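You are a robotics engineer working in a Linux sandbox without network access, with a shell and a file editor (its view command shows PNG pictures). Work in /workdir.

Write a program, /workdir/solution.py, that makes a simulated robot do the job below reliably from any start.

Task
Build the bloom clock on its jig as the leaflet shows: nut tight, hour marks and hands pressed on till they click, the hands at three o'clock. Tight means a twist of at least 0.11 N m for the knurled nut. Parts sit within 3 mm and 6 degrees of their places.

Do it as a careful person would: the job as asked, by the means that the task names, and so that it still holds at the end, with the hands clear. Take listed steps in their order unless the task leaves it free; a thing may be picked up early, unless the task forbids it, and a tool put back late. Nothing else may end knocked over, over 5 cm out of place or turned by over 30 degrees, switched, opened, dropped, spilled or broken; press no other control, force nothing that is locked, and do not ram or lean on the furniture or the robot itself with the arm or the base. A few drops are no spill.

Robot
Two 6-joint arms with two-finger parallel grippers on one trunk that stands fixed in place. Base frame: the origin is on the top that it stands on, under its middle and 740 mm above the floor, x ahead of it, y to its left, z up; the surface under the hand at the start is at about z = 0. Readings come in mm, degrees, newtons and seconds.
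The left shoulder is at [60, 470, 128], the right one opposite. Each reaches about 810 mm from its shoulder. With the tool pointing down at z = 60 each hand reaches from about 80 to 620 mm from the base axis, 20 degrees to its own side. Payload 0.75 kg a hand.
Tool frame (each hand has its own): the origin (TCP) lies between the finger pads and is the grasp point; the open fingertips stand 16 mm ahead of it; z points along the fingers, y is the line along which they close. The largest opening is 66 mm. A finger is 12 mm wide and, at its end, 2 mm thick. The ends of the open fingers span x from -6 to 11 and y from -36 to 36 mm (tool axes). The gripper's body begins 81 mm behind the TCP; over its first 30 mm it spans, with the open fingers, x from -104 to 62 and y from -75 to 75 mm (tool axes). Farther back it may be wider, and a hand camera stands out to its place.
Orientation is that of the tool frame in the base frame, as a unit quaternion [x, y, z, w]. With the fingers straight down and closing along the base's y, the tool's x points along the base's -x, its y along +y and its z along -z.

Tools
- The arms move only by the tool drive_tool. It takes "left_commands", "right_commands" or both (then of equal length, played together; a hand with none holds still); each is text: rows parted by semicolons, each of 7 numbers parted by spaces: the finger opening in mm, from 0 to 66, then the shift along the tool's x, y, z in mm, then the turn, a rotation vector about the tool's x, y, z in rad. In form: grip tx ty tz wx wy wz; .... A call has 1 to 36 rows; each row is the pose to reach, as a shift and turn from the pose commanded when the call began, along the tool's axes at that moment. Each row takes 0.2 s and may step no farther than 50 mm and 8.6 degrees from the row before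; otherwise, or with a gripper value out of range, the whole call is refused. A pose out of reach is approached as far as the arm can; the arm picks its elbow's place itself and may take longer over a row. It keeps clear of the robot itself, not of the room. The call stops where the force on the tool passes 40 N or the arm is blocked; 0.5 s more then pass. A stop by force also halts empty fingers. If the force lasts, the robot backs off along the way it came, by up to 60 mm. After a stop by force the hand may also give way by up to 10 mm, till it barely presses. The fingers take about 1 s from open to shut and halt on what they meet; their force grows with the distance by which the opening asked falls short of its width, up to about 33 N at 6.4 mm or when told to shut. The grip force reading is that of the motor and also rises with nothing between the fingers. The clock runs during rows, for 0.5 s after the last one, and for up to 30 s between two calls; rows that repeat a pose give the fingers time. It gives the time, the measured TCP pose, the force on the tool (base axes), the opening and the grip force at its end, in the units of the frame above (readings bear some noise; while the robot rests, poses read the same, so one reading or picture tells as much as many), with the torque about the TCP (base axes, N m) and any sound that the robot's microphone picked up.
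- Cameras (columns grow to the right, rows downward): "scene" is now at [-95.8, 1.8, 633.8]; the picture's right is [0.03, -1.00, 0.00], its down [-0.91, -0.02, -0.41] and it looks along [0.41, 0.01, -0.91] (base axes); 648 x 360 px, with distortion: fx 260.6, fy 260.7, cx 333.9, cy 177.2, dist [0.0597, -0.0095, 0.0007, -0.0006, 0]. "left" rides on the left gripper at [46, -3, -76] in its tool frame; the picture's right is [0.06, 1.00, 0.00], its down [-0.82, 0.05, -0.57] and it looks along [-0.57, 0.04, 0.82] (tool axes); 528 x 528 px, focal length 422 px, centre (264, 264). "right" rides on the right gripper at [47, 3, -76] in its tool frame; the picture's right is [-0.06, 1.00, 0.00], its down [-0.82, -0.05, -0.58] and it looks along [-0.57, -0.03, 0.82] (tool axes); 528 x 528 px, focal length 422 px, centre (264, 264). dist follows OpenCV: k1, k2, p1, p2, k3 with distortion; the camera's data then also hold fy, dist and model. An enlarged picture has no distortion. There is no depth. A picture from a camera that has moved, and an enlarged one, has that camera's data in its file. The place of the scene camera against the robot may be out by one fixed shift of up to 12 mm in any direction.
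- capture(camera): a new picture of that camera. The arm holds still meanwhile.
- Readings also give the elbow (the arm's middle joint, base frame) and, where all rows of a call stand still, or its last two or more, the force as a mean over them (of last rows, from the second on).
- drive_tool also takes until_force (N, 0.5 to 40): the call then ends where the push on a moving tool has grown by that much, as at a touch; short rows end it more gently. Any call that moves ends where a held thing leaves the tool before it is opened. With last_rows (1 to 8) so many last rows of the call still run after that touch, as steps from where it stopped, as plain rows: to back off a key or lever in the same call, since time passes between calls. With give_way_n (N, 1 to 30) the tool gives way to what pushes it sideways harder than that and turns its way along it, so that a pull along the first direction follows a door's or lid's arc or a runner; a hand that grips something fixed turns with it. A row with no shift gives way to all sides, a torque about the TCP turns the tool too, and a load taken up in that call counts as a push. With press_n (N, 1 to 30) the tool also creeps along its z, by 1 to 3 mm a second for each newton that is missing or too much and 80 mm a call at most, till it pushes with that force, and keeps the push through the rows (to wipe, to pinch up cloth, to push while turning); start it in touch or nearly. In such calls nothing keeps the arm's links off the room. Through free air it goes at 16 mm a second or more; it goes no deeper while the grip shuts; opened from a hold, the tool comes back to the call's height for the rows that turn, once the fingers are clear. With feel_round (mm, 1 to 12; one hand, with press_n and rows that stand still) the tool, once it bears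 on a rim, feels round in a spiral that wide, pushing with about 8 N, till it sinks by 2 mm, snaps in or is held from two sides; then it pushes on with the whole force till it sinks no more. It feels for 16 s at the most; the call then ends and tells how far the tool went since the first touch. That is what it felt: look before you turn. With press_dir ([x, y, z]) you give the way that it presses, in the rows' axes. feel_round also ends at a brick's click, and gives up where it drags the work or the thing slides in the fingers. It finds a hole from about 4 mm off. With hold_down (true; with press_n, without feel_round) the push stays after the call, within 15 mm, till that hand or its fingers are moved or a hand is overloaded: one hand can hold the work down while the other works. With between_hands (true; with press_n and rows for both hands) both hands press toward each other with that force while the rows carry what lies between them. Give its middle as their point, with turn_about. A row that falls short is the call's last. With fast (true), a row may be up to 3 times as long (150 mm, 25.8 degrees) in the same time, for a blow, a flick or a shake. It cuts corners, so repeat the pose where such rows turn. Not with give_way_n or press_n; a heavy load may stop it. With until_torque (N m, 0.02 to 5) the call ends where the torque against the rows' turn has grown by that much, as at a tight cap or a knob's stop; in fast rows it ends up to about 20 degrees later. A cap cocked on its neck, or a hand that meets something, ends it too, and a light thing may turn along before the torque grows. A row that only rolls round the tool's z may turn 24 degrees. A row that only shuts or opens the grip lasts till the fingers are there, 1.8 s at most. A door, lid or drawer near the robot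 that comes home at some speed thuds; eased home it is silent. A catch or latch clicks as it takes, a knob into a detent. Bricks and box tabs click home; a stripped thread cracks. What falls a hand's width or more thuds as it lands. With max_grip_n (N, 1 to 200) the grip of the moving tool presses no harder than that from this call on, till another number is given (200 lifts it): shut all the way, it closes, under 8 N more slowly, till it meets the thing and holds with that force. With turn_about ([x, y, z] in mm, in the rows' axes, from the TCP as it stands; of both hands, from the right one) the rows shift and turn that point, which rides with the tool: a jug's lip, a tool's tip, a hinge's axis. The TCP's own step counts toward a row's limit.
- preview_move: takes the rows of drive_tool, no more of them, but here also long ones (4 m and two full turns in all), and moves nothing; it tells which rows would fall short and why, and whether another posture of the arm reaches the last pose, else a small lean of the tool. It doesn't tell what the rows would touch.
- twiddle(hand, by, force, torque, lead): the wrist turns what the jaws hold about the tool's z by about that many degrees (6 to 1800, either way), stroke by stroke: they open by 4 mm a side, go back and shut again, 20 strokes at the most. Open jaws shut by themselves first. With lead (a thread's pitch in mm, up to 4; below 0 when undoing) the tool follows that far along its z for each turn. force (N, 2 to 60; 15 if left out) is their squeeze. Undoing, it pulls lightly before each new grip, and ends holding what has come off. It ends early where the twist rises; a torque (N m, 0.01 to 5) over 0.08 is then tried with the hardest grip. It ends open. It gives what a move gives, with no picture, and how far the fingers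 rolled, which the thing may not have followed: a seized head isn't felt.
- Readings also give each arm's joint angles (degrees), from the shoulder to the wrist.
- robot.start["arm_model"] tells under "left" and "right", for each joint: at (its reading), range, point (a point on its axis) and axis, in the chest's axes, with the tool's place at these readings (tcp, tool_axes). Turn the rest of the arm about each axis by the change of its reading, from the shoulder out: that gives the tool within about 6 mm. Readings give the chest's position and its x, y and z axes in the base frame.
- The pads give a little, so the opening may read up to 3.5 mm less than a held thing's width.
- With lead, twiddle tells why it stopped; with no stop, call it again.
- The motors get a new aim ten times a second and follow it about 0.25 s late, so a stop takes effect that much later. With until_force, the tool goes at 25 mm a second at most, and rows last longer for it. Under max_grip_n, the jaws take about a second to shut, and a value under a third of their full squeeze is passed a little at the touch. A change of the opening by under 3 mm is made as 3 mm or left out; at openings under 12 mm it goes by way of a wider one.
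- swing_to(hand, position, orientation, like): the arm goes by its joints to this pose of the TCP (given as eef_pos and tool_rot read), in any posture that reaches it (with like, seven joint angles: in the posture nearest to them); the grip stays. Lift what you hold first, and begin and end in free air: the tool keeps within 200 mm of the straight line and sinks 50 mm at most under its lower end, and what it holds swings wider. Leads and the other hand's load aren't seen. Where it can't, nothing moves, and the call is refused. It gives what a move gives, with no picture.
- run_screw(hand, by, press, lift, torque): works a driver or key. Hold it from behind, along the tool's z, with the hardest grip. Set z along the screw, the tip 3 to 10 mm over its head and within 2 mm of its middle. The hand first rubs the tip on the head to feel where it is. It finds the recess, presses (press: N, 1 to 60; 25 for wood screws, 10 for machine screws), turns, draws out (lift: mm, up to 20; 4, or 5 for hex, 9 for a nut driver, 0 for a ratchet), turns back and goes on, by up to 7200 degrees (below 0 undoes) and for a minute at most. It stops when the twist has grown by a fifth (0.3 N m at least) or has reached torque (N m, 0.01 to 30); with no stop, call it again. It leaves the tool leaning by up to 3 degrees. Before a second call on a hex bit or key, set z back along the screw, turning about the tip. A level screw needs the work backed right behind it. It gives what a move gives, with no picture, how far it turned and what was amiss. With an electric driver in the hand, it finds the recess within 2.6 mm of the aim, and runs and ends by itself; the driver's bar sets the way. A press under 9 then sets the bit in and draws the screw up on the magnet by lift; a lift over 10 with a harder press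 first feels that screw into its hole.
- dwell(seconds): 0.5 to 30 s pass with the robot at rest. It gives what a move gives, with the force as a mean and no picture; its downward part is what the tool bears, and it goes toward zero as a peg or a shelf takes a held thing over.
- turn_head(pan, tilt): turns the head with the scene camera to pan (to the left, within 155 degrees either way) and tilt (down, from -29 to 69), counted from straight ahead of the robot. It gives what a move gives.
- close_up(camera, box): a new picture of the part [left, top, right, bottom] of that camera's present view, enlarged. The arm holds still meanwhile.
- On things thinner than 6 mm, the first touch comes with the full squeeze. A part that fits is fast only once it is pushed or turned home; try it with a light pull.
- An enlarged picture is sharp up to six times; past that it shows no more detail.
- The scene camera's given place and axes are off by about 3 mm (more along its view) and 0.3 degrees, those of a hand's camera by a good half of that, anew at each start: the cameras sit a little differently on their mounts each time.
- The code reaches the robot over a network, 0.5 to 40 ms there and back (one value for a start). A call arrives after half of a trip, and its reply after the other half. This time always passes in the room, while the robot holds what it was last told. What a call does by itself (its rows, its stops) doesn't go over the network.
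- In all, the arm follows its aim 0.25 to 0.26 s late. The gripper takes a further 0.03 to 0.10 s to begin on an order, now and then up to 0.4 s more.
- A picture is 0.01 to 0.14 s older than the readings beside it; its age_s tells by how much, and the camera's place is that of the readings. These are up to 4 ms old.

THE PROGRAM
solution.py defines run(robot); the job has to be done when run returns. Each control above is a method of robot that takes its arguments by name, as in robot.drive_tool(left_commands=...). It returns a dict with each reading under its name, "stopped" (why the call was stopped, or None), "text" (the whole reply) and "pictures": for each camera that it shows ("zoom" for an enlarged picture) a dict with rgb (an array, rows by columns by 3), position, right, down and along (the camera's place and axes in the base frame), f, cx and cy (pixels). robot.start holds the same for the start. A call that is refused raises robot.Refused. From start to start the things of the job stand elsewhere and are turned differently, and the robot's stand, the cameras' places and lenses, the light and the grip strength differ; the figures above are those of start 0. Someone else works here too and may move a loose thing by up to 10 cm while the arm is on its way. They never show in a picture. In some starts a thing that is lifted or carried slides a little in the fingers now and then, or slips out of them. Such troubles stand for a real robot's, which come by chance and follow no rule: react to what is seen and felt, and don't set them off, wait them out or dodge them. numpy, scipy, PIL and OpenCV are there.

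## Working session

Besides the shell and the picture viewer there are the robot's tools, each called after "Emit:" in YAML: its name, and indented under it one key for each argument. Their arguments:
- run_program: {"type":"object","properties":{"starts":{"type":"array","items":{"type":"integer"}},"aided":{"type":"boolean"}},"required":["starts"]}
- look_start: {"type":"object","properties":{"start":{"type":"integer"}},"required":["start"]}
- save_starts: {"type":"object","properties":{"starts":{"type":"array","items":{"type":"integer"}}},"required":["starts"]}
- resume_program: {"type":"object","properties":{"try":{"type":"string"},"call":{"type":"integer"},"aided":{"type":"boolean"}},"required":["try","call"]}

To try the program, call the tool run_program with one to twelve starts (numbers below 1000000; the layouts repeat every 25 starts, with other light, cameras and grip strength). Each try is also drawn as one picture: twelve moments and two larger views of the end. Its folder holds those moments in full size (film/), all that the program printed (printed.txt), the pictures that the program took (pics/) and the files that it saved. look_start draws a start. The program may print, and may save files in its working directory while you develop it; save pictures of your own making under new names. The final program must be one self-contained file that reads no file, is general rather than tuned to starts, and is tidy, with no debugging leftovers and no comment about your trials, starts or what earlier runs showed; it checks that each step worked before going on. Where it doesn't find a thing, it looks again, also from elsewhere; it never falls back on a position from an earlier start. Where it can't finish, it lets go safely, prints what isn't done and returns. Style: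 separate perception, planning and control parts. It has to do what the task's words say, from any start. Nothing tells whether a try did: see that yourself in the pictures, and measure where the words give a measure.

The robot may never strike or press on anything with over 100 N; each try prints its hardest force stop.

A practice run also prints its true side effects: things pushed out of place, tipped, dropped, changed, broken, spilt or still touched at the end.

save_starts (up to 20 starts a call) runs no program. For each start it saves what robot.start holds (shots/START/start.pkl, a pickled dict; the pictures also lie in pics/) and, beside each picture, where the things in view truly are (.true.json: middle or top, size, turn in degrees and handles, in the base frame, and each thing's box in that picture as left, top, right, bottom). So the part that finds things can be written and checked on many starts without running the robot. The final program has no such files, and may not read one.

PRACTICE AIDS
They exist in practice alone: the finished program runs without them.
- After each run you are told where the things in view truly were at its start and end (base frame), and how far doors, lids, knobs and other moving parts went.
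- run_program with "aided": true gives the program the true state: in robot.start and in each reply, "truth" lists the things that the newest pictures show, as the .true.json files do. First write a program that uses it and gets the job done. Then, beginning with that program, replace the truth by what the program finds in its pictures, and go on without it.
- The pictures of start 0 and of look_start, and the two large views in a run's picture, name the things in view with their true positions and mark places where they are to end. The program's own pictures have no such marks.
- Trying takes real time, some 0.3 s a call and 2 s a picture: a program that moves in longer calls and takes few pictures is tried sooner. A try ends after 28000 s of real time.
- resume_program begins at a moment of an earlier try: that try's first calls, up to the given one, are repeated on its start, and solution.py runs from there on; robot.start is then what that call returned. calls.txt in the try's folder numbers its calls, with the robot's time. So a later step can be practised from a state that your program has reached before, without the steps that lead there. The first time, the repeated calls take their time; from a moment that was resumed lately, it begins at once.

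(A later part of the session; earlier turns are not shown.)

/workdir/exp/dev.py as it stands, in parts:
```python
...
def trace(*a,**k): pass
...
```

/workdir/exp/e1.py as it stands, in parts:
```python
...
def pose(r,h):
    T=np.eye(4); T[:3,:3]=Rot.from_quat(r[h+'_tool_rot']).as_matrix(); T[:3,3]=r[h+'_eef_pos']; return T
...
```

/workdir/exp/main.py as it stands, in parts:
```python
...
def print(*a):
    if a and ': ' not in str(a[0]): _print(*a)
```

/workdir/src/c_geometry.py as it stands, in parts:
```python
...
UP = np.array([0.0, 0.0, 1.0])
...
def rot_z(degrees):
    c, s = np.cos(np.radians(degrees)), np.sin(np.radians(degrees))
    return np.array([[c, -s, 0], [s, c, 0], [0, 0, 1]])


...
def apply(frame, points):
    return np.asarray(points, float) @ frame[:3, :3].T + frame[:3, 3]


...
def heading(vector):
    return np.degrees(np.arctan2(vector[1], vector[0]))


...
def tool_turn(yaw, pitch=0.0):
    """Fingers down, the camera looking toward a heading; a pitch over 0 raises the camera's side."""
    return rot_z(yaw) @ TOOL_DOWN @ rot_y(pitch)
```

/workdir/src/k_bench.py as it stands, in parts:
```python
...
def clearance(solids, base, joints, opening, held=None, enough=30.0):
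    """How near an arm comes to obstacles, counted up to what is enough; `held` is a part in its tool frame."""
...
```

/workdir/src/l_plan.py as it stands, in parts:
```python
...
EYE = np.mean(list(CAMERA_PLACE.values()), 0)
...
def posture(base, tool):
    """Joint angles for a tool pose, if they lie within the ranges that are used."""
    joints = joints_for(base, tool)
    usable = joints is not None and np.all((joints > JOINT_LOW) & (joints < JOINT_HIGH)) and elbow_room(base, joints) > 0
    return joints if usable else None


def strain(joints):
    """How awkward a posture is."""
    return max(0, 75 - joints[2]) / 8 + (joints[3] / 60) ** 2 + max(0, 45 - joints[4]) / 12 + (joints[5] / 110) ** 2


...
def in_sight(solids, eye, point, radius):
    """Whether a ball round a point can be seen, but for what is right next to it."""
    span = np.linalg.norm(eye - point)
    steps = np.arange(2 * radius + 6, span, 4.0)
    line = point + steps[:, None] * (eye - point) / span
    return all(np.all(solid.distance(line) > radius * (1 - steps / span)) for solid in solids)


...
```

```bash
cd /workdir; cat src/d_zedges.py src/d_view.py src/l_zface.py; ls runs | tail -40; ls ckpt | wc -l; ls ckpt | grep '^047' | grep start58 | head -40
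```

```text
# ======================================================================================
# Perception: fitting outlines to edges
# ======================================================================================
# An outline is a function of a view and a frame. It lists pairs of an image and of the edges to be seen in it.
# An edge is a point and a direction in that frame. A one-channel image is brighter on an edge's left.

LEAST_STEP, GRAIN_STEP = 4.0, 8.5
# Where an outline lies best, the share of its edges in sight that are met there, and how many are in sight.
Fit = namedtuple("Fit", "frame share count")


def evidence(fit):
    return (fit.share - 0.45) * fit.count


def polygon_edges(corners, step, closed=True):
    """Edges at even steps along a polygon."""
    corners = np.asarray(corners, float)
    if closed:
        corners = np.r_[corners, corners[:1]]
    sides = np.diff(corners, axis=0)
    lengths = np.linalg.norm(sides, axis=1)
    ends, count = np.cumsum(lengths), max(3, int(lengths.sum() / step))
    places = (np.arange(count) + 0.5) * ends[-1] / count
    side = np.searchsorted(ends, places)
    return np.stack([corners[side + 1] - unit(sides[side]) * (ends[side] - places)[:, None], unit(sides[side])], 1)


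def circle_edges(radius, height, count):
    return np.stack([circle(radius, height, count), circle(1.0, 0.0, count) @ rot_z(-90)], 1)


def silhouette_edges(view, frame, corners, step, behind=()):
    """The edges that bound a convex body in a picture, but for those within the outline of other bodies."""
    pixels = view.project(apply(frame, corners)).astype(np.float32)
    edges = polygon_edges(corners[cv2.convexHull(pixels, clockwise=True, returnPoints=False).ravel()], step)
    for body in behind:
        edges = edges[~view.overlaps(apply(frame, edges[:, 0]), apply(frame, body))]
    return edges


def edges_in_sight(view, frame, edges):
    """Those edges that can be seen, with their pixels and their normals in the picture."""
    points = apply(frame, edges[:, 0])
    pixels = view.project(points)
    along = unit(view.project(points + 0.01 * edges[:, 1] @ frame[:3, :3].T) - pixels)
    shown = view.shows(pixels, 3) & ~view.hidden(points)
    return edges[shown], pixels[shown], (along[:, ::-1] * [-1, 1])[shown]


def step_across(before, after):
    return np.linalg.norm(before - after, axis=2) if before.ndim == 3 else before - after


def search_outline(view, outline, frame, reach, grain=0.6):
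    """Shifts a frame across the line of sight to where most of its outline meets a step."""
    scale, steps = view.scale(frame[:3, 3]), np.arange(-int(reach / grain), int(reach / grain) + 1) * grain
    shifts = np.stack(np.meshgrid(steps, steps, indexing="ij"), -1).reshape(-1, 1, 2) * scale
    heights = []
    for image, edges in outline(view, frame):
        _, pixels, normals = edges_in_sight(view, frame, edges)
        if len(pixels):
            heights.append(step_across(*(view.sample(image, pixels + shifts + side * grain * scale * normals) for side in (-1, 1))))
    if not heights:
        return Fit(frame, 0.0, 0)
    heights = np.concatenate(heights, 1)
    place, share = peak(np.tanh(heights / 16).mean(1).reshape(len(steps), -1))
    pixel = view.project(frame[:3, 3]) + place * grain * scale
    return Fit(pose(view.eye + view.ray(pixel) * np.linalg.norm(frame[:3, 3] - view.eye), frame[:3, :3]), share, heights.shape[1])


def sharpest_steps(view, image, pixels, normals, span):
    """Looks across edges, this many pixels either way, for the sharpest step: gives its pixel and its height."""
    steps = np.arange(-14, 15) * span / 12
    lines = pixels[:, None] + steps[:, None] * normals[:, None]
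    along = (normals[:, ::-1] * [1, -1])[:, None]
    profiles = np.mean([view.sample(image, lines + aside * along) for aside in (-2, -1, 0, 1, 2)], 0)
    falls = step_across(profiles[:, :-3] + profiles[:, 1:-2], profiles[:, 2:-1] + profiles[:, 3:])
    middles = (steps[:-3] + steps[3:]) / 2
    best = 1 + np.argmax((falls * (1 - 0.4 * (middles / span) ** 2))[:, 1:-1], axis=1)
    before, at, after = (falls[np.arange(len(best)), best + side] for side in (-1, 0, 1))
    fine = np.clip(0.5 * (before - after) / np.minimum(before - 2 * at + after, -1e-9), -1, 1)
    return pixels + (middles[best] + fine * span / 12)[:, None] * normals, at


def fit_outline(views, outline, frame, spreads, reaches=(1.2, 0.6, 0.3)):
    """Moves a thing's frame till its outline lies on the edges in the pictures.

    The spreads tell how far it may shift along each axis of the base frame, and turn about each of its own.
    """
    free, spreads = np.flatnonzero(spreads), np.asarray(spreads, float)
    expected, change = frame, np.zeros(6)

    def changed(values):
        change[free] = values
        return pose(expected[:3, 3] + change[:3], expected[:3, :3] @ nudge(change)[:3, :3])

    for reach in reaches:
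        seen, steps = [], []
        for view in views:
            scale = view.scale(frame[:3, 3])
            for image, edges in outline(view, frame):
                edges, pixels, normals = edges_in_sight(view, frame, edges)
                if len(edges):
                    found, heights = sharpest_steps(view, image, pixels, normals, max(reach * scale, 3.0))
                    clear = heights > LEAST_STEP
                    seen.append((view, edges[clear, 0], found[clear], normals[clear] / max(reach * scale / 5, 0.5)))
                    steps.extend(heights)
        if sum(len(points) for _, points, _, _ in seen) < 10:
            return Fit(frame, 0.0, 0)

        def misses(values):
            moved = changed(values)
            across = np.concatenate([((view.project(apply(moved, points)) - found) * weights).sum(1)
                                     for view, points, found, weights in seen])
            return np.r_[np.sign(across) * np.sqrt(np.log1p(across ** 2)), 1.5 * values / spreads[free]]

        fit = least_squares(misses, change[free], method="lm", max_nfev=12 * (len(free) + 1))
        frame = changed(fit.x)
    met = (np.abs(fit.fun[:-len(free)]) < 1.6).sum() * (np.median(steps) > GRAIN_STEP)
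    return Fit(frame, float(met / len(steps)), len(steps))

# ======================================================================================
# Perception: pictures
# ======================================================================================

def stated_frame(picture):
    """The camera pose that comes with a picture."""
    axes = np.c_[picture["right"], picture["down"], picture["along"]]
    return pose(picture["position"], Rotation.from_matrix(axes).as_matrix())


class View:
    """A picture together with the pose of its camera."""

    def __init__(self, picture, frame):
        self.rgb = np.asarray(picture["rgb"], np.float32)
        self.size = np.array(self.rgb.shape[1::-1])
        self.focal = np.array([picture["f"], picture.get("fy", picture["f"])], float)
        self.centre = np.array([picture["cx"], picture["cy"]], float)
        self.lens = picture.get("dist")
        self.stated = stated_frame(picture)
        self.frame = frame
        self.covers = []
        self.channels = {}

    @property
    def eye(self):
        return self.frame[:3, 3]

    def depth(self, points):
        return (np.asarray(points, float) - self.eye) @ self.frame[:3, 2]

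    def scale(self, point):
        """Pixels per mm at a point."""
        return self.focal[0] / max(self.depth(point), 1.0)

    def project(self, points):
        local = (np.asarray(points, float) - self.eye) @ self.frame[:3, :3]
        flat = local[..., :2] / np.maximum(local[..., 2:], 1.0)
        if self.lens is not None:
            square = np.minimum((flat ** 2).sum(-1, keepdims=True), 4.0)
            flat = flat * (1 + self.lens[0] * square + self.lens[1] * square ** 2)
        return flat * self.focal + self.centre

    def shows(self, pixels, margin=0.0):
        return np.all((pixels > margin) & (pixels < self.size - margin), axis=-1)

    def cover(self, corners):
        """Notes a convex body that is in the way, such as a finger."""
        self.covers.append(ConvexHull(corners).equations)

    def hidden(self, points):
        result = np.zeros(len(points), bool)
        for planes in self.covers:
            rates = (points - self.eye) @ planes[:, :3].T
            cuts = -(planes @ np.r_[self.eye, 1]) / np.where(rates == 0, 1e-9, rates)
            result |= np.where(rates < 0, cuts, 0).max(1) < np.where(rates < 0, 1, cuts).min(1)
        return result

    def overlaps(self, points, corners):
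        """Which points show within the outline of a convex body, before or behind it."""
        hull = cv2.convexHull(self.project(corners).astype(np.float32))[:, 0]
        sides = np.roll(hull, -1, 0) - hull
        return np.all(((self.project(points)[:, None] - hull) * sides[:, ::-1] * [-1, 1]).sum(2) > 0, axis=1)

    def ray(self, pixels):
        flat = (np.asarray(pixels, float) - self.centre) / self.focal
        return unit(np.concatenate([flat, np.ones_like(flat[..., :1])], -1)) @ self.frame[:3, :3].T

    def on_plane(self, pixels, height):
        ray = self.ray(pixels)
        return self.eye + ray * (height - self.eye[2]) / ray[..., 2:]

    def sample(self, image, pixels, border=cv2.BORDER_REPLICATE):
        """Values of an image at a two-dimensional array of pixels."""
        pixels = np.clip(pixels - 0.5, -1e4, 1e4).astype(np.float32)
        return cv2.remap(image, pixels[..., 0], pixels[..., 1], cv2.INTER_LINEAR, borderMode=border)

    def flatten(self, image, frame, half, per_mm):
        """An image as it lies in the xy plane of a frame: rows along x, columns along y."""
        steps = np.arange(-round(half * per_mm), round(half * per_mm) + 1) / per_mm
        x, y = np.meshgrid(steps, steps, indexing="ij")
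        shrink = self.scale(frame[:3, 3]) / per_mm
        if shrink > 1.5:
            image = cv2.GaussianBlur(image, (0, 0), 0.4 * shrink)
        return self.sample(image, self.project(apply(frame, np.stack([x, y, 0 * x], -1))), cv2.BORDER_CONSTANT)

    def paint_over(self, corners, colour, spare):
        """Blots out a convex body, and so many pixels round it."""
        hull = cv2.convexHull(self.project(corners).astype(np.int32))
        cv2.fillConvexPoly(self.rgb, hull, colour)
        cv2.polylines(self.rgb, [hull], True, colour, 2 * spare + 1)
        self.channels = {}

    def channel(self, *weights):
        """A weighted sum of red, green and blue."""
        if weights not in self.channels:
            self.channels[weights] = self.rgb @ np.array(weights, np.float32)
        return self.channels[weights]


def finger_covers(opening, margin=0.5):
    """The corners of both fingers in the tool frame, a little enlarged."""
    corners = np.concatenate([box_corners((least - margin, inner - margin, FINGERTIP_Z - height + margin),
                                          (most + margin, outer + margin, FINGERTIP_Z - height + margin))
                              for height, least, most, inner, outer in FINGER[:2]]) + [0, opening / 2, 0]
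    return [corners, corners * [1, -1, 1]]


def peak(scores):
    """Where an array is highest, counted from its middle to a part of a cell, and how high."""
    row, column = np.unravel_index(np.argmax(scores), scores.shape)
    place = np.array([row, column], float)
    for axis, line, index in ((0, scores[:, column], row), (1, scores[row], column)):
        if 0 < index < len(line) - 1:
            before, at, after = line[index - 1:index + 2]
            place[axis] += 0.5 * (before - after) / min(before - 2 * at + after, -1e-9)
    return place - (np.array(scores.shape) - 1) / 2, float(scores[row, column])


def brightness(view):
    return view.channel(0.33, 0.34, 0.33)


def darkness(view):
    return view.channel(-0.33, -0.34, -0.33)


def woodness(view):
    return view.channel(1, 0, -1.1)


def goldness(view):
    return view.channel(0, 1, -1.55)


def redness(view):
    return view.channel(1, -1.6, 0)


def tealness(view):
    return view.channel(-1.3, 0.7, 0.3)


def yellow_share(view):
    """Near 0 on the table, about 0.5 on wood and over 0.7 on gold."""
    return 1 - (view.rgb[..., 2] + 2) / (view.rgb[..., 0] + 2)


def table_colour(rgb):
    """The colour of what is grey in a picture that is mostly table."""
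    pixels = np.asarray(rgb, np.float32)[::4, ::4].reshape(-1, 3)
    pixels = pixels[pixels.min(1) > 0.6 * np.percentile(pixels[pixels > 0], 70)]
    return np.median(pixels[pixels.min(1) > 0.72 * pixels.max(1)], 0)


def ring_kernel(inner, outer, surround, per_mm):
    """Responds to a ring that is brighter than the band round it."""
    steps = np.arange(-int((outer + surround + 1) * per_mm), int((outer + surround + 1) * per_mm) + 1) / per_mm
    radius = np.hypot(*np.meshgrid(steps, steps))

    def band(low, high):
        weight = np.clip((radius - low) * per_mm + 0.5, 0, 1) * np.clip((high - radius) * per_mm + 0.5, 0, 1)
        return weight / weight.sum()

    return (band(inner, outer) - band(outer, outer + surround)).astype(np.float32)


def box_kernel(half, surround, turn, per_mm, front_only=False):
    """Responds to a turned rectangle that is brighter than the band round it, or than that before and beside it."""
    reach = int((np.hypot(*half) + 1.5 * surround) * per_mm)
    x, y = np.meshgrid(*[np.arange(-reach, reach + 1) / per_mm] * 2, indexing="ij")
    along, across, _ = np.moveaxis(np.stack([x, y, 0 * x], -1) @ rot_z(turn), -1, 0)
    outside = np.maximum(np.abs(along) - half[0], np.abs(across) - half[1])
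    inner, outer = (np.clip((edge - outside) * per_mm + 0.5, 0, 1) for edge in (0, surround))
    band = (outer - inner) * ((along < half[0]) | (not front_only))
    return (inner / inner.sum() - band / band.sum()).astype(np.float32)


def overhead(views, low, high, per_mm):
    """Joins pictures from one place into one that looks straight down on the table, whose grey is made 100."""
    eye, size = views[0].eye, ((np.asarray(high) - low) * per_mm).astype(int)
    picture = {"position": eye, "right": [0, -1, 0], "down": [-1, 0, 0], "along": -UP, "f": per_mm * eye[2],
               "cx": (high[1] - eye[1]) * per_mm, "cy": (high[0] - eye[0]) * per_mm, "rgb": np.zeros((*size, 3))}
    joined = View(picture, stated_frame(picture))

    def to_pixels(view):
        lens = [[view.focal[0], 0, view.centre[0] - 0.5], [0, view.focal[1], view.centre[1] - 0.5], [0, 0, 1]]
        return lens @ view.frame[:3, :3].T

    for view in views:
        warp, shape = to_pixels(joined) @ np.linalg.inv(to_pixels(view)), tuple(size[::-1].tolist())
        inside = cv2.warpPerspective(np.pad(np.ones(view.size[::-1] - 8, np.uint8), 4), warp, shape, flags=cv2.INTER_NEAREST)
        joined.rgb[inside > 0] = cv2.warpPerspective(view.rgb, warp, shape)[inside > 0]
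    joined.rgb *= 100 / table_colour(joined.rgb)
    return joined


# ======================================================================================
# Planning: the face between two hands
# ======================================================================================

RIM_OPENING = 50.0
RIM_LEAN = 26.0
RIM_GAP = 9.0


def rim_point(bite):
    """The point of the tool frame between the fingers' far edges, this high over their ends."""
    return np.array([np.interp(bite, FINGER[:, 0], FINGER[:, 1]), 0, FINGERTIP_Z - bite])


def tool_at_rim(bearing, bite, gap=0.0):
    """In the face's frame, the pose of a hand whose two fingers lean under the rim at a bearing, or stand off it by a gap."""
    half = RIM_OPENING / 2 + np.interp(bite, FINGER[:, 0], FINGER[:, 3])
    turn = tool_turn(bearing + 180, -RIM_LEAN)
    touch = rot_z(bearing) @ [np.sqrt(FACE_RADIUS ** 2 - half ** 2) + gap, 0, -FACE_THICKNESS]
    return pose(touch - turn @ rim_point(bite), turn)


def plan_rim_hold(solids, bases, face, seat, bite):
    """For each hand, the bearing in the face's frame at which it best takes the face to bring it to its seat."""
    def spread(bearing):
        return {"left": bearing, "right": bearing + 180}

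    def cost(bearing):
        total = 0.0
        for (side, own), frame in product(spread(bearing).items(), (face, seat)):
            tools = [frame @ tool_at_rim(own, bite, gap) for gap in (0, RIM_GAP)] + [shifted(frame @ tool_at_rim(own, bite), 50 * UP)]
            postures = [posture(bases[side], tool) for tool in tools]
            if any(joints is None for joints in postures):
                return np.inf
            room = min(clearance(solids, bases[side], joints, RIM_OPENING, None, 10) for joints in postures)
            total += np.inf if room < 1.5 else max(map(strain, postures)) + (10 - room) / 2
        return total

    least, bearing = min((cost(bearing), bearing) for bearing in range(20, 161, 5))
    if least == np.inf:
        raise Trouble("there is no room for both hands at the face's rim")
    return spread(bearing)
070_start142
070_start143
070_start145
070_start146
070_start147
070_start148
070_start149
070_start150
070_start151
070_start152
070_start153
070_start157
071_start132
071_start146
071_start150
071_start157
072_start138
072_start146
072_start150
073_start146
073_start163
073_start164
073_start171
073_start173
073_start176
074_start154
074_start155
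074_start156
074_start158
074_start159
074_start160
074_start161
074_start162
074_start165
074_start167
074_start169
074_start182
075_start154
076_start154
077_start154
1759
047_start58_1045_1289.6.pkl
047_start58_1048_1295.7.pkl
047_start58_125_147.5.pkl
047_start58_177_204.5.pkl
047_start58_216_250.0.pkl
047_start58_260_292.3.pkl
047_start58_325_414.3.pkl
047_start58_429_589.5.pkl
047_start58_446_673.5.pkl
047_start58_487_711.0.pkl
047_start58_528_750.2.pkl
047_start58_565_787.5.pkl
047_start58_612_837.5.pkl
047_start58_655_879.1.pkl
047_start58_698_921.5.pkl
047_start58_739_968.2.pkl
047_start58_780_1009.9.pkl
047_start58_81_101.9.pkl
047_start58_820_1048.2.pkl
047_start58_863_1090.7.pkl
047_start58_909_1138.5.pkl
047_start58_949_1188.0.pkl
047_start58_997_1233.7.pkl
```

```bash
cd /workdir; ls runs | head -200 | tr '\n' ' '; echo; ls runs/074_start155; cat runs/074_start155/printed.txt; ls runs/047_start58 2>/dev/null | head; ls exp
```

```text
002_start0 003_start0 005_start0 006_start0 007_start0 007_start1 007_start2 007_start3 008_start0 008_start3 008_start8 009_start3 010_start0 011_start0 011_start3 012_start3 012_start7 013_start3 014_start3 015_start10 015_start13 015_start16 015_start2 015_start5 015_start7 016_start0 016_start1 017_start11 017_start12 017_start15 017_start3 017_start4 017_start6 017_start8 017_start9 018_start0 018_start3 018_start4 019_start0 019_start4 020_start0 020_start4 020_start7 021_start0 021_start4 021_start7 022_start0 023_start0 024_start0 025_start0 026_start0 027_start0 028_start0 029_start0 030_start0 031_start0 032_start0 033_start0 034_start0 035_start0 036_start0 036_start2 036_start4 036_start7 037_start4 038_start0 038_start1 038_start2 038_start3 038_start5 038_start6 038_start7 038_start8 039_start0 040_start1 041_start2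 042_start7 043_start0 043_start10 043_start11 043_start12 043_start13 043_start2 043_start8 043_start9 044_start14 044_start15 044_start16 044_start17 044_start18 044_start19 045_start3 045_start7 046_start26 046_start28 046_start29 046_start30 046_start31 046_start32 046_start39 046_start40 046_start41 046_start42 046_start43 046_start44 047_start50 047_start52 047_start55 047_start58 047_start59 047_start60 047_start61 047_start62 047_start63 047_start76 047_start78 047_start80 048_start50 049_start50 050_start51 050_start53 050_start54 050_start56 050_start57 050_start64 050_start65 050_start66 050_start67 050_start68 050_start69 050_start75 051_start53 052_start68 053_start66 054_start77 054_start79 054_start81 054_start82 054_start83 054_start84 054_start85 054_start86 054_start87 054_start88 054_start89 054_start90 055_start100 055_start111 055_start91 055_start92 055_start93 055_start94 056_start101 056_start102 056_start103 056_start104 056_start105 056_start106 056_start107 056_start20 056_start21 056_start22 056_start23 056_start24 057_start23 058_start23 059_start23 060_start23 061_start108 061_start109 061_start110 061_start112 061_start113 061_start114 061_start115 061_start116 061_start117 061_start118 061_start48 061_start73 062_start109 063_start116 064_start109 064_start116 065_start119 065_start120 065_start121 065_start122 065_start123 065_start124 065_start125 065_start126 065_start127 065_start128 065_start129 065_start130 066_start119 067_start116 067_start119 068_start131 
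calls.txt
film.png
printed.txt
solution.py
The clock is built.
calls.txt
drive.txt
film.png
printed.txt
solution.py
tau.txt
trace.txt
v000.pkl
v002.pkl
v003.pkl
aside.py
base.py
calib.py
dev.py
e1.py
e10.py
e11.py
e12.py
e13.py
e14.py
e15.py
e16.py
e17.py
e18.py
e19.py
e2.py
e3.py
e4.py
e5.py
e6.py
e7.py
e8.py
e9.py
fitcal.py
fitcal2.py
fitcal3.py
lift.py
main.py
mh.py
mh2.py
nut.py
rings.py
skip.py
stress.py
stress2.py
trace.py
vis.py
wall.py
```

```bash
cd /workdir; cat src/k_bench.py; sed -n 1,200p src/c_geometry.py | grep -n "^def \|^class " ; grep -n "def tool_turn" -A12 src/c_geometry.py
```

```text
# ======================================================================================
# Planning: what stands where, and how near an arm comes to it
# ======================================================================================

class Solid:
    """A convex obstacle: all that lies behind some planes and, given a radius, within that of its frame's z."""

    def __init__(self, frame, planes, radius=None, margin=0.0):
        self.back, self.planes, self.radius, self.margin = inverse(frame), np.array(planes, float), radius, margin

    @classmethod
    def box(cls, frame, low, high, margin=0.0):
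        return cls(frame, np.c_[np.r_[-np.eye(3), np.eye(3)], np.r_[np.negative(low), high]], None, margin)

    @classmethod
    def drum(cls, frame, radius, bottom, top, margin=0.0):
        return cls(frame, [[0, 0, -1, -bottom], [0, 0, 1, top]], radius, margin)

    def distance(self, points):
        local = apply(self.back, points)
        beyond = local @ self.planes[:, :3].T - self.planes[:, 3]
        if self.radius is not None:
            beyond = np.c_[beyond, np.hypot(local[:, 0], local[:, 1]) - self.radius]
        return np.sqrt((np.maximum(beyond, 0) ** 2).sum(1)) + np.minimum(beyond.max(1), 0) - self.margin


def part_solids(part, margin=0.0):
    solids = [Solid.drum(part.frame, max(radius for radius, _ in piece), piece[0][1], piece[-1][1], margin)
              for piece in PIECES[part.kind]]
    if part.kind == "movement":
        solids.append(Solid.box(part.frame, *CASE_BOX, margin))
    if part.kind in BLADE_LENGTH:
        solids.append(Solid.box(part.frame, (0, -5, 0), (BLADE_LENGTH[part.kind], 5, 1.5), margin))
    return solids


def box_skin(low, high, step):
    """Points on the surface of a box."""
    lines = [np.linspace(a, b, int((b - a) / step) + 2) for a, b in zip(low, high)]
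    points = np.array(list(product(*lines)))
    return points[np.any((points == low) | (points == high), axis=1)]


@lru_cache(maxsize=None)
def hand_balls(opening):
    """Balls (x, y, z, radius) that stand for a hand; the radii also allow for errors in its turn."""
    balls = [np.c_[skin, np.full(len(skin), 5.0)] for skin in (box_skin(*box, 15) for box in HAND_BOXES)]
    for height in (0, 3, 6, 10, 15, 21, 28, 36, 44, 52, 61, 70, 80, 92):
        least, most, inner, outer = (np.interp(height, FINGER[:, 0], column) for column in FINGER.T[1:])
        section = np.unique(box_skin((least, inner, 0), (most, outer, 0), 5 + height / 8), axis=0)
        for side in (-1, 1):
            balls.append(np.c_[section[:, 0], side * (section[:, 1] + opening / 2),
                               np.tile([FINGERTIP_Z - height, 0.05 * height], (len(section), 1))])
    return np.concatenate(balls)


def part_balls(part):
    """Balls that stand for a part that is carried."""
    points = [circle(radius, height, 8) for piece in PIECES[part.kind] for radius, height in piece]
    if part.kind == "movement":
        points.append(box_skin(*CASE_BOX, 9))
    if part.kind in BLADE_LENGTH:
        points.append(box_skin((0, -4, 0), (BLADE_LENGTH[part.kind], 4, 1), 6))
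    points = apply(part.frame, np.concatenate(points))
    return np.c_[points, np.zeros(len(points))]


class Bench:
    """What is known of the table and the things on it."""

    def __init__(self):
        self.bases = [pose(shoulder) for shoulder in SHOULDER.values()]
        self.leaflet = self.jig = self.board = self.face = self.face_rest = None
        self.loose = []
        self.examined = []
        self.fitted = []

    def replace(self, old, new):
        """Puts a closer measure of a loose part, or nothing, in the place of an older one."""
        self.loose = [part for part in self.loose if part is not old and (new is None or not same_part(part, new))]
        if new is not None:
            self.loose.append(new)
            self.examined.append(new)

    def note_face(self, face):
        """Where the face is seen on its stand, that tells the stand's place too."""
        self.face = face
        if abs(face[2, 3] - FACE_THICKNESS - FACE_REST_TOP) < 6:
            self.face_rest = pose(face[:3, 3] * [1, 1, 0])

    def is_examined(self, part):
        return any(part is other for other in self.examined)

    def lacks(self, kind):
        """Whether the clock still lacks a part of this kind, of whatever size."""
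        return sum(family(part.kind) == family(kind) for part in self.fitted) < KIT[family(kind)]

    def is_fitted(self, part):
        return any(part.kind == other.kind and np.linalg.norm(middle_of(part) - middle_of(other)) < 6 for other in self.fitted)

    def on_board(self, point, inset=0.0):
        return self.board is not None and np.all(np.abs(apply(inverse(self.board), point)[:2]) < np.subtract(BOARD_HALF, inset))

    def on_face(self, point, inset=0.0):
        return self.face is not None and flat_distance(point, self.face[:3, 3]) < FACE_RADIUS - inset

    def on_jig(self, point, inset=0.0):
        return self.jig is not None and flat_distance(point, self.jig[:3, 3]) < JIG_RADIUS - inset

    def on_nest(self, point, inset=0.0):
        return self.jig is not None and np.all(np.abs(apply(inverse(self.jig), point)[:2]) < NEST_OUTER - inset)

    def foot_under(self, view, pixel, rise):
        """The foot of a thing of which a pixel shows a point this high, on the first top that can bear it."""
        tops = [(NEST_FLOOR + CASE_TOP * bool(self.fitted), self.on_nest), (BOARD_TOP, self.on_board), (JIG_TOP, self.on_jig)]
        if self.face is not None:
            tops.insert(0, (self.face[2, 3], self.on_face))
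        for height, bears in tops:
            if bears(view.on_plane(pixel, height + rise), 3):
                return view.on_plane(pixel, height + rise) - rise * UP
        return view.on_plane(pixel, rise) - rise * UP

    def may_lie_at(self, point):
        """Whether a loose part may lie here, in the open part of this work place."""
        return min(solid.distance(point[None] + 12 * UP)[0] + solid.margin for solid in self.room()) > 0

    def room(self):
        """The robot's own feet, the bounds of the work place and the leaflet."""
        solids = [Solid.drum(pose(), 45, 0, 700, 10)]
        plate = np.r_[np.c_[circle(1, 0, 8), np.full(8, FOOT_HALF)], [[0, 0, 1, FOOT_TOP]]]
        for foot in (pose(base[:3, 3] * [1, 1, 0]) for base in self.bases):
            solids += [Solid(foot, plate, margin=2), Solid.drum(foot, COLUMN_RADIUS, 0, COLUMN_TOP, 5)]
        if self.jig is not None:
            solids += [Solid(self.jig, [[0, 1, 0, WALL_Y]], margin=10),
                       Solid(self.jig, [[0, -1, 0, -NEIGHBOUR_Y], [0, 0, 1, 25]], margin=5),
                       Solid(self.jig @ pose(NEIGHBOUR_LEAFLET), [[*rot_y(25) @ [-1, 0, 0], 0], [0, -1, 0, 0]], margin=5)]
        if self.leaflet is not None:
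            solids.append(Solid(self.leaflet, [[*rot_y(LEAFLET_LEAN) @ [-1, 0, 0], 0], [0, 0, 1, LEAFLET_HEIGHT],
                                               [0, 1, 0, LEAFLET_HALF_WIDTH + 8], [0, -1, 0, LEAFLET_HALF_WIDTH + 8]], margin=5))
        return solids

    def solids(self, without=(), face=True):
        """All obstacles but some parts."""
        return self.things(without, face) + [Solid(pose(), [[0, 0, 1, 0]])]

    def things(self, without=(), face=True):
        """The same but for the table."""
        solids = self.room()
        if self.jig is not None:
            solids += [Solid.drum(self.jig, JIG_RADIUS, 0, JIG_TOP),
                       Solid.box(self.jig, (-NEST_OUTER, -NEST_OUTER, 0), (NEST_OUTER, NEST_OUTER, NEST_TOP))]
            solids += [Solid.drum(self.jig @ pose(place), POST_RADIUS, 0, POST_TOP) for place in circle(POST_CIRCLE, 0, 6)]
        if self.board is not None:
            solids += [Solid.box(self.board, (-BOARD_HALF[0], -BOARD_HALF[1], 0), (*BOARD_HALF, BOARD_TOP)),
                       Solid.drum(self.board @ pose(BOARD_POST), 6, 0, WASHER_REST)]
        if self.face_rest is not None:
            solids.append(Solid.drum(self.face_rest, FACE_REST_RADIUS, 0, FACE_REST_TOP))
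        if self.face is not None and face:
            solids.append(Solid.drum(self.face, FACE_RADIUS, -FACE_THICKNESS, 0))
        for parts, margin in ((self.loose, 1.5), (self.fitted, 0.0)):
            solids += [solid for part in parts if not any(part is other for other in without) for solid in part_solids(part, margin)]
        return solids


def clearance(solids, base, joints, opening, held=None, enough=30.0):
    """How near an arm comes to obstacles, counted up to what is enough; `held` is a part in its tool frame."""
    elbow, wrist, tool = arm_chain(base, joints)
    balls = hand_balls(round(opening))
    if held is not None:
        balls = np.concatenate([balls, part_balls(held)])
    points = np.concatenate([apply(tool, balls[:, :3]), np.linspace(elbow, wrist, 8)])
    radii = np.r_[balls[:, 3], np.full(8, LINK_RADIUS)]
    # Only what comes near a few large balls round the hand has to be looked at closely.
    coarse = np.concatenate([apply(tool, [[0, 0, 0], [-15, 0, -110]]), np.linspace(elbow, wrist, 4)])
    sizes = np.array([100, 130, 90, 90, 90, 90])
    return min([enough] + [(solid.distance(points) - radii).min() for solid in solids
                           if (solid.distance(coarse) - sizes).min() < enough])
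10:class Trouble(Exception):
14:class NoWay(Trouble):
18:class Stopped(Trouble):
22:def rot_x(degrees):
27:def rot_y(degrees):
32:def rot_z(degrees):
37:def pose(position=(0, 0, 0), rotation=None):
45:def inverse(frame):
49:def apply(frame, points):
53:def shifted(frame, shift):
57:def nudge(vector):
62:def turn_vector(rotation):
66:def turn_size(frame):
71:def unit(vector):
75:def wrap(degrees, period=360.0):
79:def heading(vector):
83:def angle_between(a, b):
87:def swing_onto(a, b):
92:def flat_distance(a, b):
96:def circle(radius, height=0.0, count=48):
101:def box_corners(low, high):
105:def height_of(kind):
109:def middle_of(part):
113:def tilt_of(frame):
117:def levelled(part):
124:def family(kind):
128:def same_part(one, other):
132:def off_the_hour(part, seat):
137:def backed(tool, distance):
141:def blend(start, end, share):
147:def arm_chain(base, joints):
157:def tool_pose(base, joints):
161:def joints_for(base, tool):
176:def joint_axes(base, joints):
185:def joint_torques(base, joints, point, force):
191:def levers(base, joints):
198:def tool_turn(yaw, pitch=0.0):
198:def tool_turn(yaw, pitch=0.0):
199-    """Fingers down, the camera looking toward a heading; a pitch over 0 raises the camera's side."""
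200-    return rot_z(yaw) @ TOOL_DOWN @ rot_y(pitch)
```

```bash
cd /workdir
cat tmp/reach.py | head -40; cat exp/lift.py; cat exp/aside.py; grep -n "checkpoint\|square\|met\|TROUBLE" runs/047_start58/trace.txt | head -30; nproc; free -g | head -2
```

```text
import sys,numpy as np
from multiprocessing import Pool
def load(f):
    G={}; exec(open(f).read(),G); return G
V=[load('tmp/final_070.py'),load('tmp/final_073.py')]
def one(a):
    kind,x,y,yaw=a; out=[]
    for G in V:
        pose,Part=G['pose'],G['Part']; B=G['Bench'](); B.bases=[pose(p) for p in G['SHOULDER'].values()]; base=pose(G['SHOULDER']['right'])
        B.jig=pose([358,-61,0]); part=Part(kind,pose([x,y,0],G['rot_z'](yaw))) if kind!='small mark' else G['resting'](kind,np.array([x,y,5.]),0,np.eye(3)); B.loose=[part]
        seat={'small mark':pose([400,-20,60]),'nut':pose([358,-61,65]),'movement':pose([358,-61,40]),'minute hand':pose([358,-61,83.3]),'hour hand':pose([358,-61,75],G['rot_z'](-90))}[kind]
        solids=B.solids([part])
        c=G['cheapest'](G['plan_grasps'](solids,base,part,[(0,seat)]))[0]
        r=c if c<np.inf else G['cheapest'](G['plan_rough_grasps'](solids,base,part))[0]
        looks=next(iter(G['plan_looks'](B.solids(),base,G['centre_of'](part),185,50,(),0)),None) is not None
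        out.append(('G' if c<np.inf else 'r' if r<np.inf else '.') if looks else 'L')
    return ''.join(out)
xs=range(260,-1,-20); ys=range(-240,-521,-20)
for kind,yaw in (('small mark',0),('movement',20),('hour hand',100),('minute hand',150)):
    jobs=[(kind,x,y,yaw) for x in xs for y in ys]; ok=[j for j in jobs if np.hypot(j[1]-60,j[2]+470)>(145 if kind=='movement' else 120)]
    with Pool(6) as p: res=dict(zip(ok,p.map(one,ok,4)))
    print(kind,'(old,new); columns y',ys[0],'..',ys[-1])
    for x in xs: print('%4d'%x,' '.join(res.get((kind,x,y,yaw),'  ') for y in ys))
STOP='tightening the nut'
_roll=Arm.roll_to; _n=[0]
def _rl(self,angle,**o):
    if o:
        _n[0]+=1
        if _n[0] in (2,5):
            _roll(self,self.aim[5]+20); self.slide(shifted(self.tool,np.array([0.5,-0.5,8.0 if _n[0]==2 else 10.0]))); self.rest()
            trace('staged lift',None,None); raise Stopped('staged')
    _roll(self,angle,**o)
Arm.roll_to=_rl
_sc=sight_cost
def sight_cost(kind,spin):
    return _sc(kind,spin) if kind not in BLADE_LENGTH else 0 if spin==0 else _sc(kind,spin)+6
_lp=Hand.look_past; _n=[0]
def _look(self,point,radius,locate):
    _n[0]+=1; fails=[(0 if self.held.kind=="hour hand" else 1) if self.held.kind in BLADE_LENGTH else (2,1,1,0)[_n[0]%4]]; tries=[0]
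    def loc(view):
        tries[0]+=1
        if fails[0]>0: fails[0]-=1; raise Trouble('staged')
        return locate(view)
    try: return _lp(self,point,radius,loc)
    finally: trace('looks',None,None,kind=self.held.kind,n=tries[0])
Hand.look_past=_look
2:== checkpoint finding the kit call 81 t=101.9
15:== checkpoint movement call 125 t=147.5
32:== checkpoint washer call 177 t=204.5
40:== checkpoint face call 216 t=250.0
53:== checkpoint nut call 260 t=292.3
66:== checkpoint screwing the nut down call 325 t=414.3
67: 60 t=418 square yaw=-0.62
72: 65 t=468 met h=-0.04
81: 74 t=487 square yaw=-33.96
87: 80 t=550 square yaw=0.13
90: 83 t=572 met h=-0.2
97: 90 t=588 square yaw=-0.84
98:== checkpoint tightening the nut call 429 t=589.5
100:== checkpoint measuring the face call 446 t=673.5
114:== checkpoint large mark 1 call 487 t=711.0
127:== checkpoint large mark 2 call 528 t=750.2
140:== checkpoint large mark 3 call 565 t=787.5
153:== checkpoint large mark 4 call 612 t=837.5
166:== checkpoint small mark 1 call 655 t=879.1
180:== checkpoint small mark 2 call 698 t=921.5
194:== checkpoint small mark 3 call 739 t=968.2
208:== checkpoint small mark 4 call 780 t=1009.9
221:== checkpoint small mark 5 call 820 t=1048.2
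235:== checkpoint small mark 6 call 863 t=1090.7
249:== checkpoint small mark 7 call 909 t=1138.5
263:== checkpoint small mark 8 call 949 t=1188.0
280:== checkpoint hour hand call 997 t=1233.7
295:== checkpoint minute hand call 1045 t=1289.6
310:== checkpoint looking the clock over call 1048 t=1295.7
2
               total        used        free      shared  buff/cache   available
Mem:               3           0           3           0           0           3
```

View /workdir/runs/074_start154/film.png

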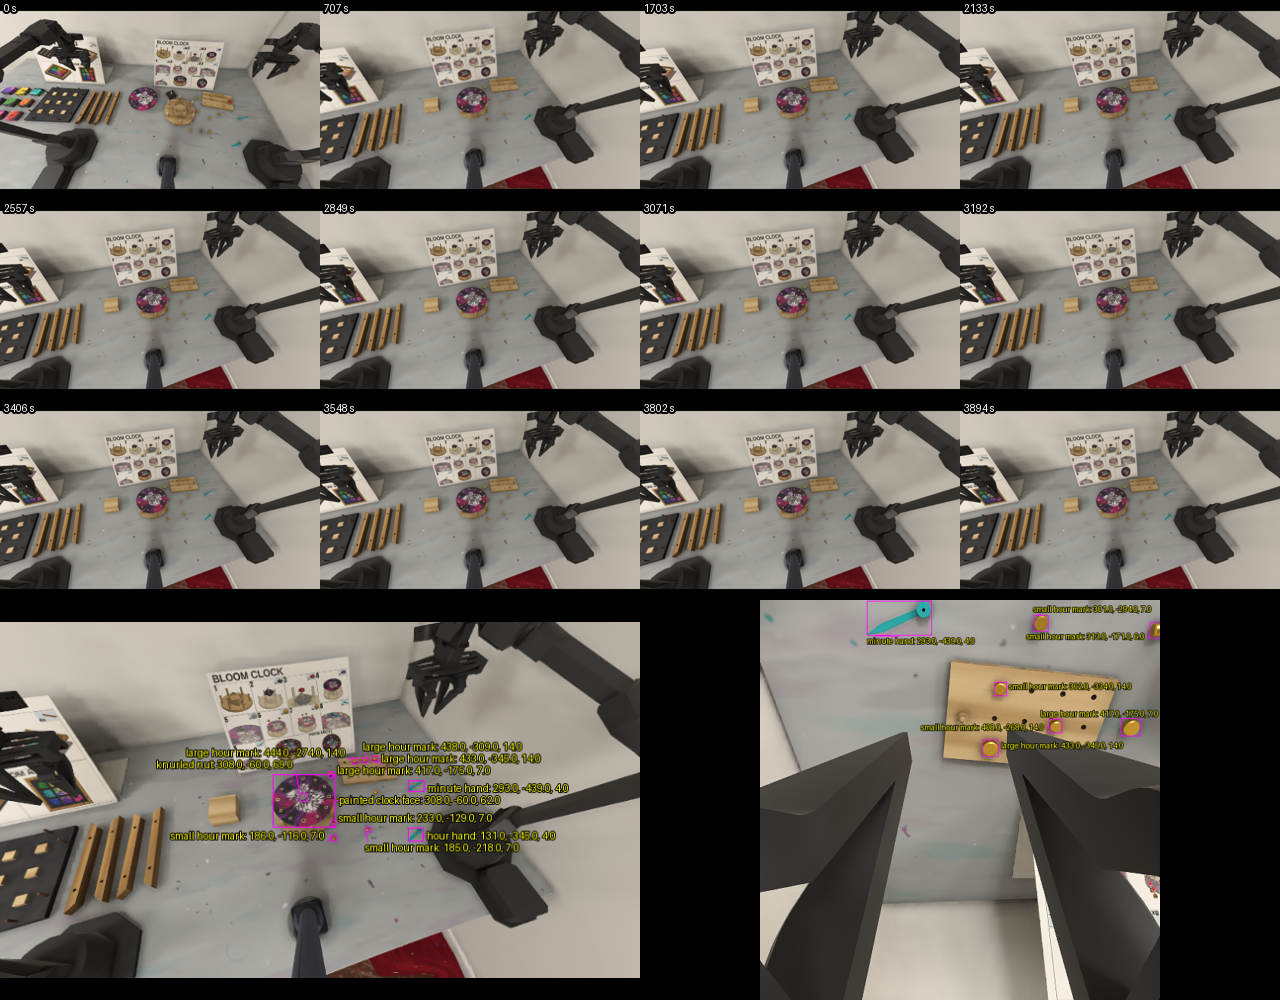

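```bash
cd /workdir; cat > tmp/ck.py <<'E'
import pickle,glob,os,sys,numpy as np
def load(files='src/*.py'):
    G={'trace':lambda *a,**k:None,'LOG':[],'checkpoint':lambda n:None}
    exec(''.join(open(f).read() for f in sorted(glob.glob(files))),G); return G
def fancy(G,x,memo):
    if isinstance(x,tuple) and x and isinstance(x[0],str) and x[0][:1]=='@':
        if x[2] not in memo: memo[x[2]]=G[x[0][1:]](*[fancy(G,v,memo) for v in x[1]])
        return memo[x[2]]
    if isinstance(x,list): return [fancy(G,v,memo) for v in x]
    if isinstance(x,dict): return {k:fancy(G,v,memo) for k,v in x.items()}
    return x
def states(G,name):
    "one bench per layout, at a named checkpoint"
    out={}
    for t in sorted(glob.glob('runs/*/trace.txt')):
        run=t.split('/')[1]
        if int(run[:3])<43: continue
        for l in open(t):
            if l.startswith('== checkpoint '+name+' call'):
                f=glob.glob(f"ckpt/{run}_{l.split()[-2]}_*.pkl")
                if f: out[int(run.split('start')[1])%25]=f[0]
    for lay,f in sorted(out.items()):
        ck=pickle.load(open(f,'rb')); B=G['Bench'](); memo={}
        B.__dict__.update(fancy(G,ck['state']['bench'],memo)); yield lay,f,B,ck
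E
cat > tmp/low.py <<'E'
import sys,time; sys.path.insert(0,'tmp')
from ck import *
G=load(); globals().update({k:v for k,v in G.items() if not k.startswith('__')})
def low_looks(bench,base,target):
    solids=bench.solids()
    others=[s for s in solids if s.distance(target[None])[0]>85]
    opts=[]
    for bearing,distance,height,pitch,aside in product(range(0,360,15),(230,280),(70,85),(-25,-35,-45),(-15,0,15)):
        eye=target*[1,1,0]+rot_z(bearing)@[-distance,0,height]
        turn=tool_turn(bearing+aside,pitch); tool=pose(eye-turn@EYE,turn)
        j=posture(base,tool)
        if j is not None: opts.append((strain(j),(bearing,distance,height,pitch,aside,tool,j)))
    n=len(opts); good=[]
    for c,o in opts:
        if clearance(solids,base,o[-1],50)>12 and in_sight(others,apply(o[-2],EYE),target,8): good.append((c,o))
    return n,sorted(good,key=lambda x:x[0])
for lay,f,B,ck in states(G,'tightening the nut'):
    t=time.time(); tg=apply(B.jig,46*UP); line=f'{lay:2d} {f[5:18]} jig {B.jig[:2,3].round()} {heading(B.jig[:3,0]):.0f}'
    for side,base in zip(('L','R'),B.bases):
        n,good=low_looks(B,base,tg); line+=f' | {side} {n} {len(good)} {sorted({o[0] for c,o in good})} '+(f'best {good[0][0]:.1f} {good[0][1][:5]}' if good else '')
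    print(line,f'{time.time()-t:.1f}s',flush=True)
E
python3 tmp/low.py
```

```text
 0 071_start150_ jig [309. -57.] 1 | L 311 106 [225, 240, 255, 270, 285, 300, 315, 330] best 0.7 (240, 230, 85, -25, 15) | R 405 145 [15, 30, 45, 60, 75, 90, 105, 120, 135, 150] best 1.0 (135, 230, 85, -25, -15) 2.3s
 1 073_start176_ jig [313. -62.] -0 | L 309 106 [225, 240, 255, 270, 285, 315] best 0.7 (255, 230, 85, -25, 15) | R 410 158 [15, 30, 45, 60, 75, 90, 105, 120, 135, 150] best 1.1 (15, 230, 85, -25, 0) 2.2s
 2 047_start52_3 jig [312. -62.] -0 | L 309 103 [225, 240, 255, 270, 285, 300, 315] best 0.7 (255, 230, 85, -25, 15) | R 410 128 [15, 30, 45, 60, 75, 90, 105, 120, 135, 315] best 1.0 (15, 230, 85, -25, 0) 2.2s
 3 050_start53_4 jig [359. -60.] -0 | L 282 70 [0, 240, 255, 270, 315, 330, 345] best 0.5 (255, 230, 85, -25, 15) | R 383 156 [0, 15, 30, 45, 60, 75, 90, 105, 120, 135, 330, 345] best 0.9 (0, 230, 85, -25, 15) 2.1s
 4 050_start54_3 jig [310. -59.] -0 | L 312 82 [225, 240, 255, 270, 285, 300, 315] best 0.7 (240, 230, 85, -25, 15) | R 408 140 [15, 30, 45, 60, 75, 90, 105, 120, 135] best 1.2 (15, 230, 85, -25, -15) 2.2s
 5 047_start80_4 jig [311. -61.] -0 | L 312 43 [225, 240, 285, 300, 315] best 1.2 (315, 230, 85, -25, 15) | R 410 156 [15, 30, 45, 60, 75, 90, 105, 120, 135, 150, 315] best 1.1 (135, 230, 85, -25, -15) 2.2s
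 6 050_start56_3 jig [ 358. -107.] -1 | L 273 107 [0, 240, 255, 270, 285, 300, 315, 330, 345] best 0.4 (255, 230, 85, -25, 15) | R 422 220 [0, 15, 30, 45, 60, 75, 90, 105, 120, 135, 150, 315, 330, 345] best 0.9 (0, 230, 85, -25, 15) 2.2s
 7 071_start157_ jig [ 357. -109.] 0 | L 273 62 [240, 255, 300, 315, 330, 345] best 0.5 (330, 230, 85, -25, -15) | R 425 220 [0, 15, 30, 45, 60, 75, 90, 105, 120, 135, 150, 315, 330, 345] best 1.0 (0, 230, 85, -25, 15) 2.3s
 8 047_start58_4 jig [303. -62.] 0 | L 311 95 [240, 255, 270, 285, 300, 315] best 0.8 (255, 230, 85, -25, 0) | R 416 124 [15, 30, 45, 60, 75, 90, 105, 120, 135, 315] best 1.1 (15, 230, 85, -25, 0) 2.3s
 9 064_start109_ jig [314. -58.] 0 | L 311 57 [240, 255, 270, 285, 300, 315, 330] best 0.7 (240, 230, 85, -25, 15) | R 403 130 [15, 30, 45, 60, 75, 90, 105, 120, 135] best 1.2 (15, 230, 85, -25, 15) 2.2s
10 069_start135_ jig [ 365. -108.] 0 | L 275 90 [0, 240, 255, 270, 285, 315, 330, 345] best 0.4 (255, 230, 85, -25, 15) | R 418 214 [0, 15, 30, 45, 60, 75, 90, 105, 120, 135, 150, 315, 330, 345] best 0.9 (0, 230, 85, -25, 15) 2.3s
11 047_start61_4 jig [ 366. -111.] -0 | L 270 64 [0, 240, 300, 315, 330, 345] best 0.5 (330, 230, 85, -25, -15) | R 415 188 [0, 15, 30, 45, 60, 75, 90, 105, 120, 135, 315, 330, 345] best 1.0 (0, 230, 85, -25, 15) 2.2s
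12 047_start62_3 jig [353. -59.] 0 | L 284 94 [0, 240, 255, 270, 285, 300, 315, 330, 345] best 0.5 (255, 230, 85, -25, 15) | R 385 157 [0, 15, 30, 45, 60, 75, 90, 105, 120, 135, 330, 345] best 0.9 (0, 230, 85, -25, 15) 2.1s
13 073_start163_ jig [356. -61.] -0 | L 283 63 [0, 225, 240, 285, 300, 315, 330, 345] best 0.8 (345, 230, 85, -25, 0) | R 386 196 [0, 15, 30, 45, 60, 75, 90, 105, 120, 135, 150, 330, 345] best 0.9 (105, 230, 85, -25, -15) 2.1s
14 073_start164_ jig [355. -58.] 0 | L 285 56 [0, 240, 255, 270, 315, 330, 345] best 0.5 (255, 230, 85, -25, 15) | R 384 149 [0, 15, 30, 45, 60, 75, 90, 105, 120, 330, 345] best 0.9 (0, 230, 85, -25, 15) 2.2s
15 050_start65_3 jig [311. -60.] 0 | L 311 97 [225, 240, 255, 270, 285, 300, 315] best 0.7 (240, 230, 85, -25, 15) | R 407 131 [15, 30, 45, 60, 75, 90, 105, 120, 135, 150] best 1.0 (15, 230, 85, -25, 0) 2.3s
16 067_start116_ jig [306. -62.] -0 | L 312 39 [225, 240, 255, 315] best 0.7 (240, 230, 85, -25, 15) | R 413 132 [15, 30, 45, 60, 75, 90, 105, 120, 135, 150] best 1.1 (15, 230, 85, -25, 0) 2.3s
17 050_start67_4 jig [313. -63.] -0 | L 309 107 [225, 240, 255, 270, 285, 315] best 0.7 (255, 230, 85, -25, 15) | R 410 159 [15, 30, 45, 60, 75, 90, 105, 120, 135, 150] best 1.0 (15, 230, 85, -25, 0) 2.4s
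18 050_start68_4 jig [350. -60.] 0 | L 286 71 [240, 255, 270, 285, 315, 330] best 0.5 (255, 230, 85, -25, 15) | R 388 161 [0, 15, 30, 45, 60, 75, 90, 105, 120, 135, 330] best 1.0 (15, 230, 85, -25, 0) 2.2s
19 067_start119_ jig [309. -63.] -0 | L 311 137 [225, 240, 255, 270, 285, 300, 315] best 0.7 (240, 230, 85, -25, 15) | R 418 160 [15, 30, 45, 60, 75, 90, 105, 120, 135, 150, 315] best 1.1 (15, 230, 85, -25, 0) 2.3s
21 073_start171_ jig [305. -59.] 0 | L 312 48 [225, 240, 255, 300, 315] best 0.7 (240, 230, 85, -25, 15) | R 407 145 [15, 30, 45, 60, 75, 90, 105, 120, 135, 150] best 1.0 (15, 230, 85, -25, 0) 2.1s
23 073_start173_ jig [ 353. -110.] 0 | L 275 91 [240, 255, 270, 285, 315, 330, 345] best 0.4 (255, 230, 85, -25, 15) | R 431 190 [0, 15, 30, 45, 60, 75, 90, 105, 120, 135, 315, 330, 345] best 0.9 (0, 230, 85, -25, 15) 2.2s
```

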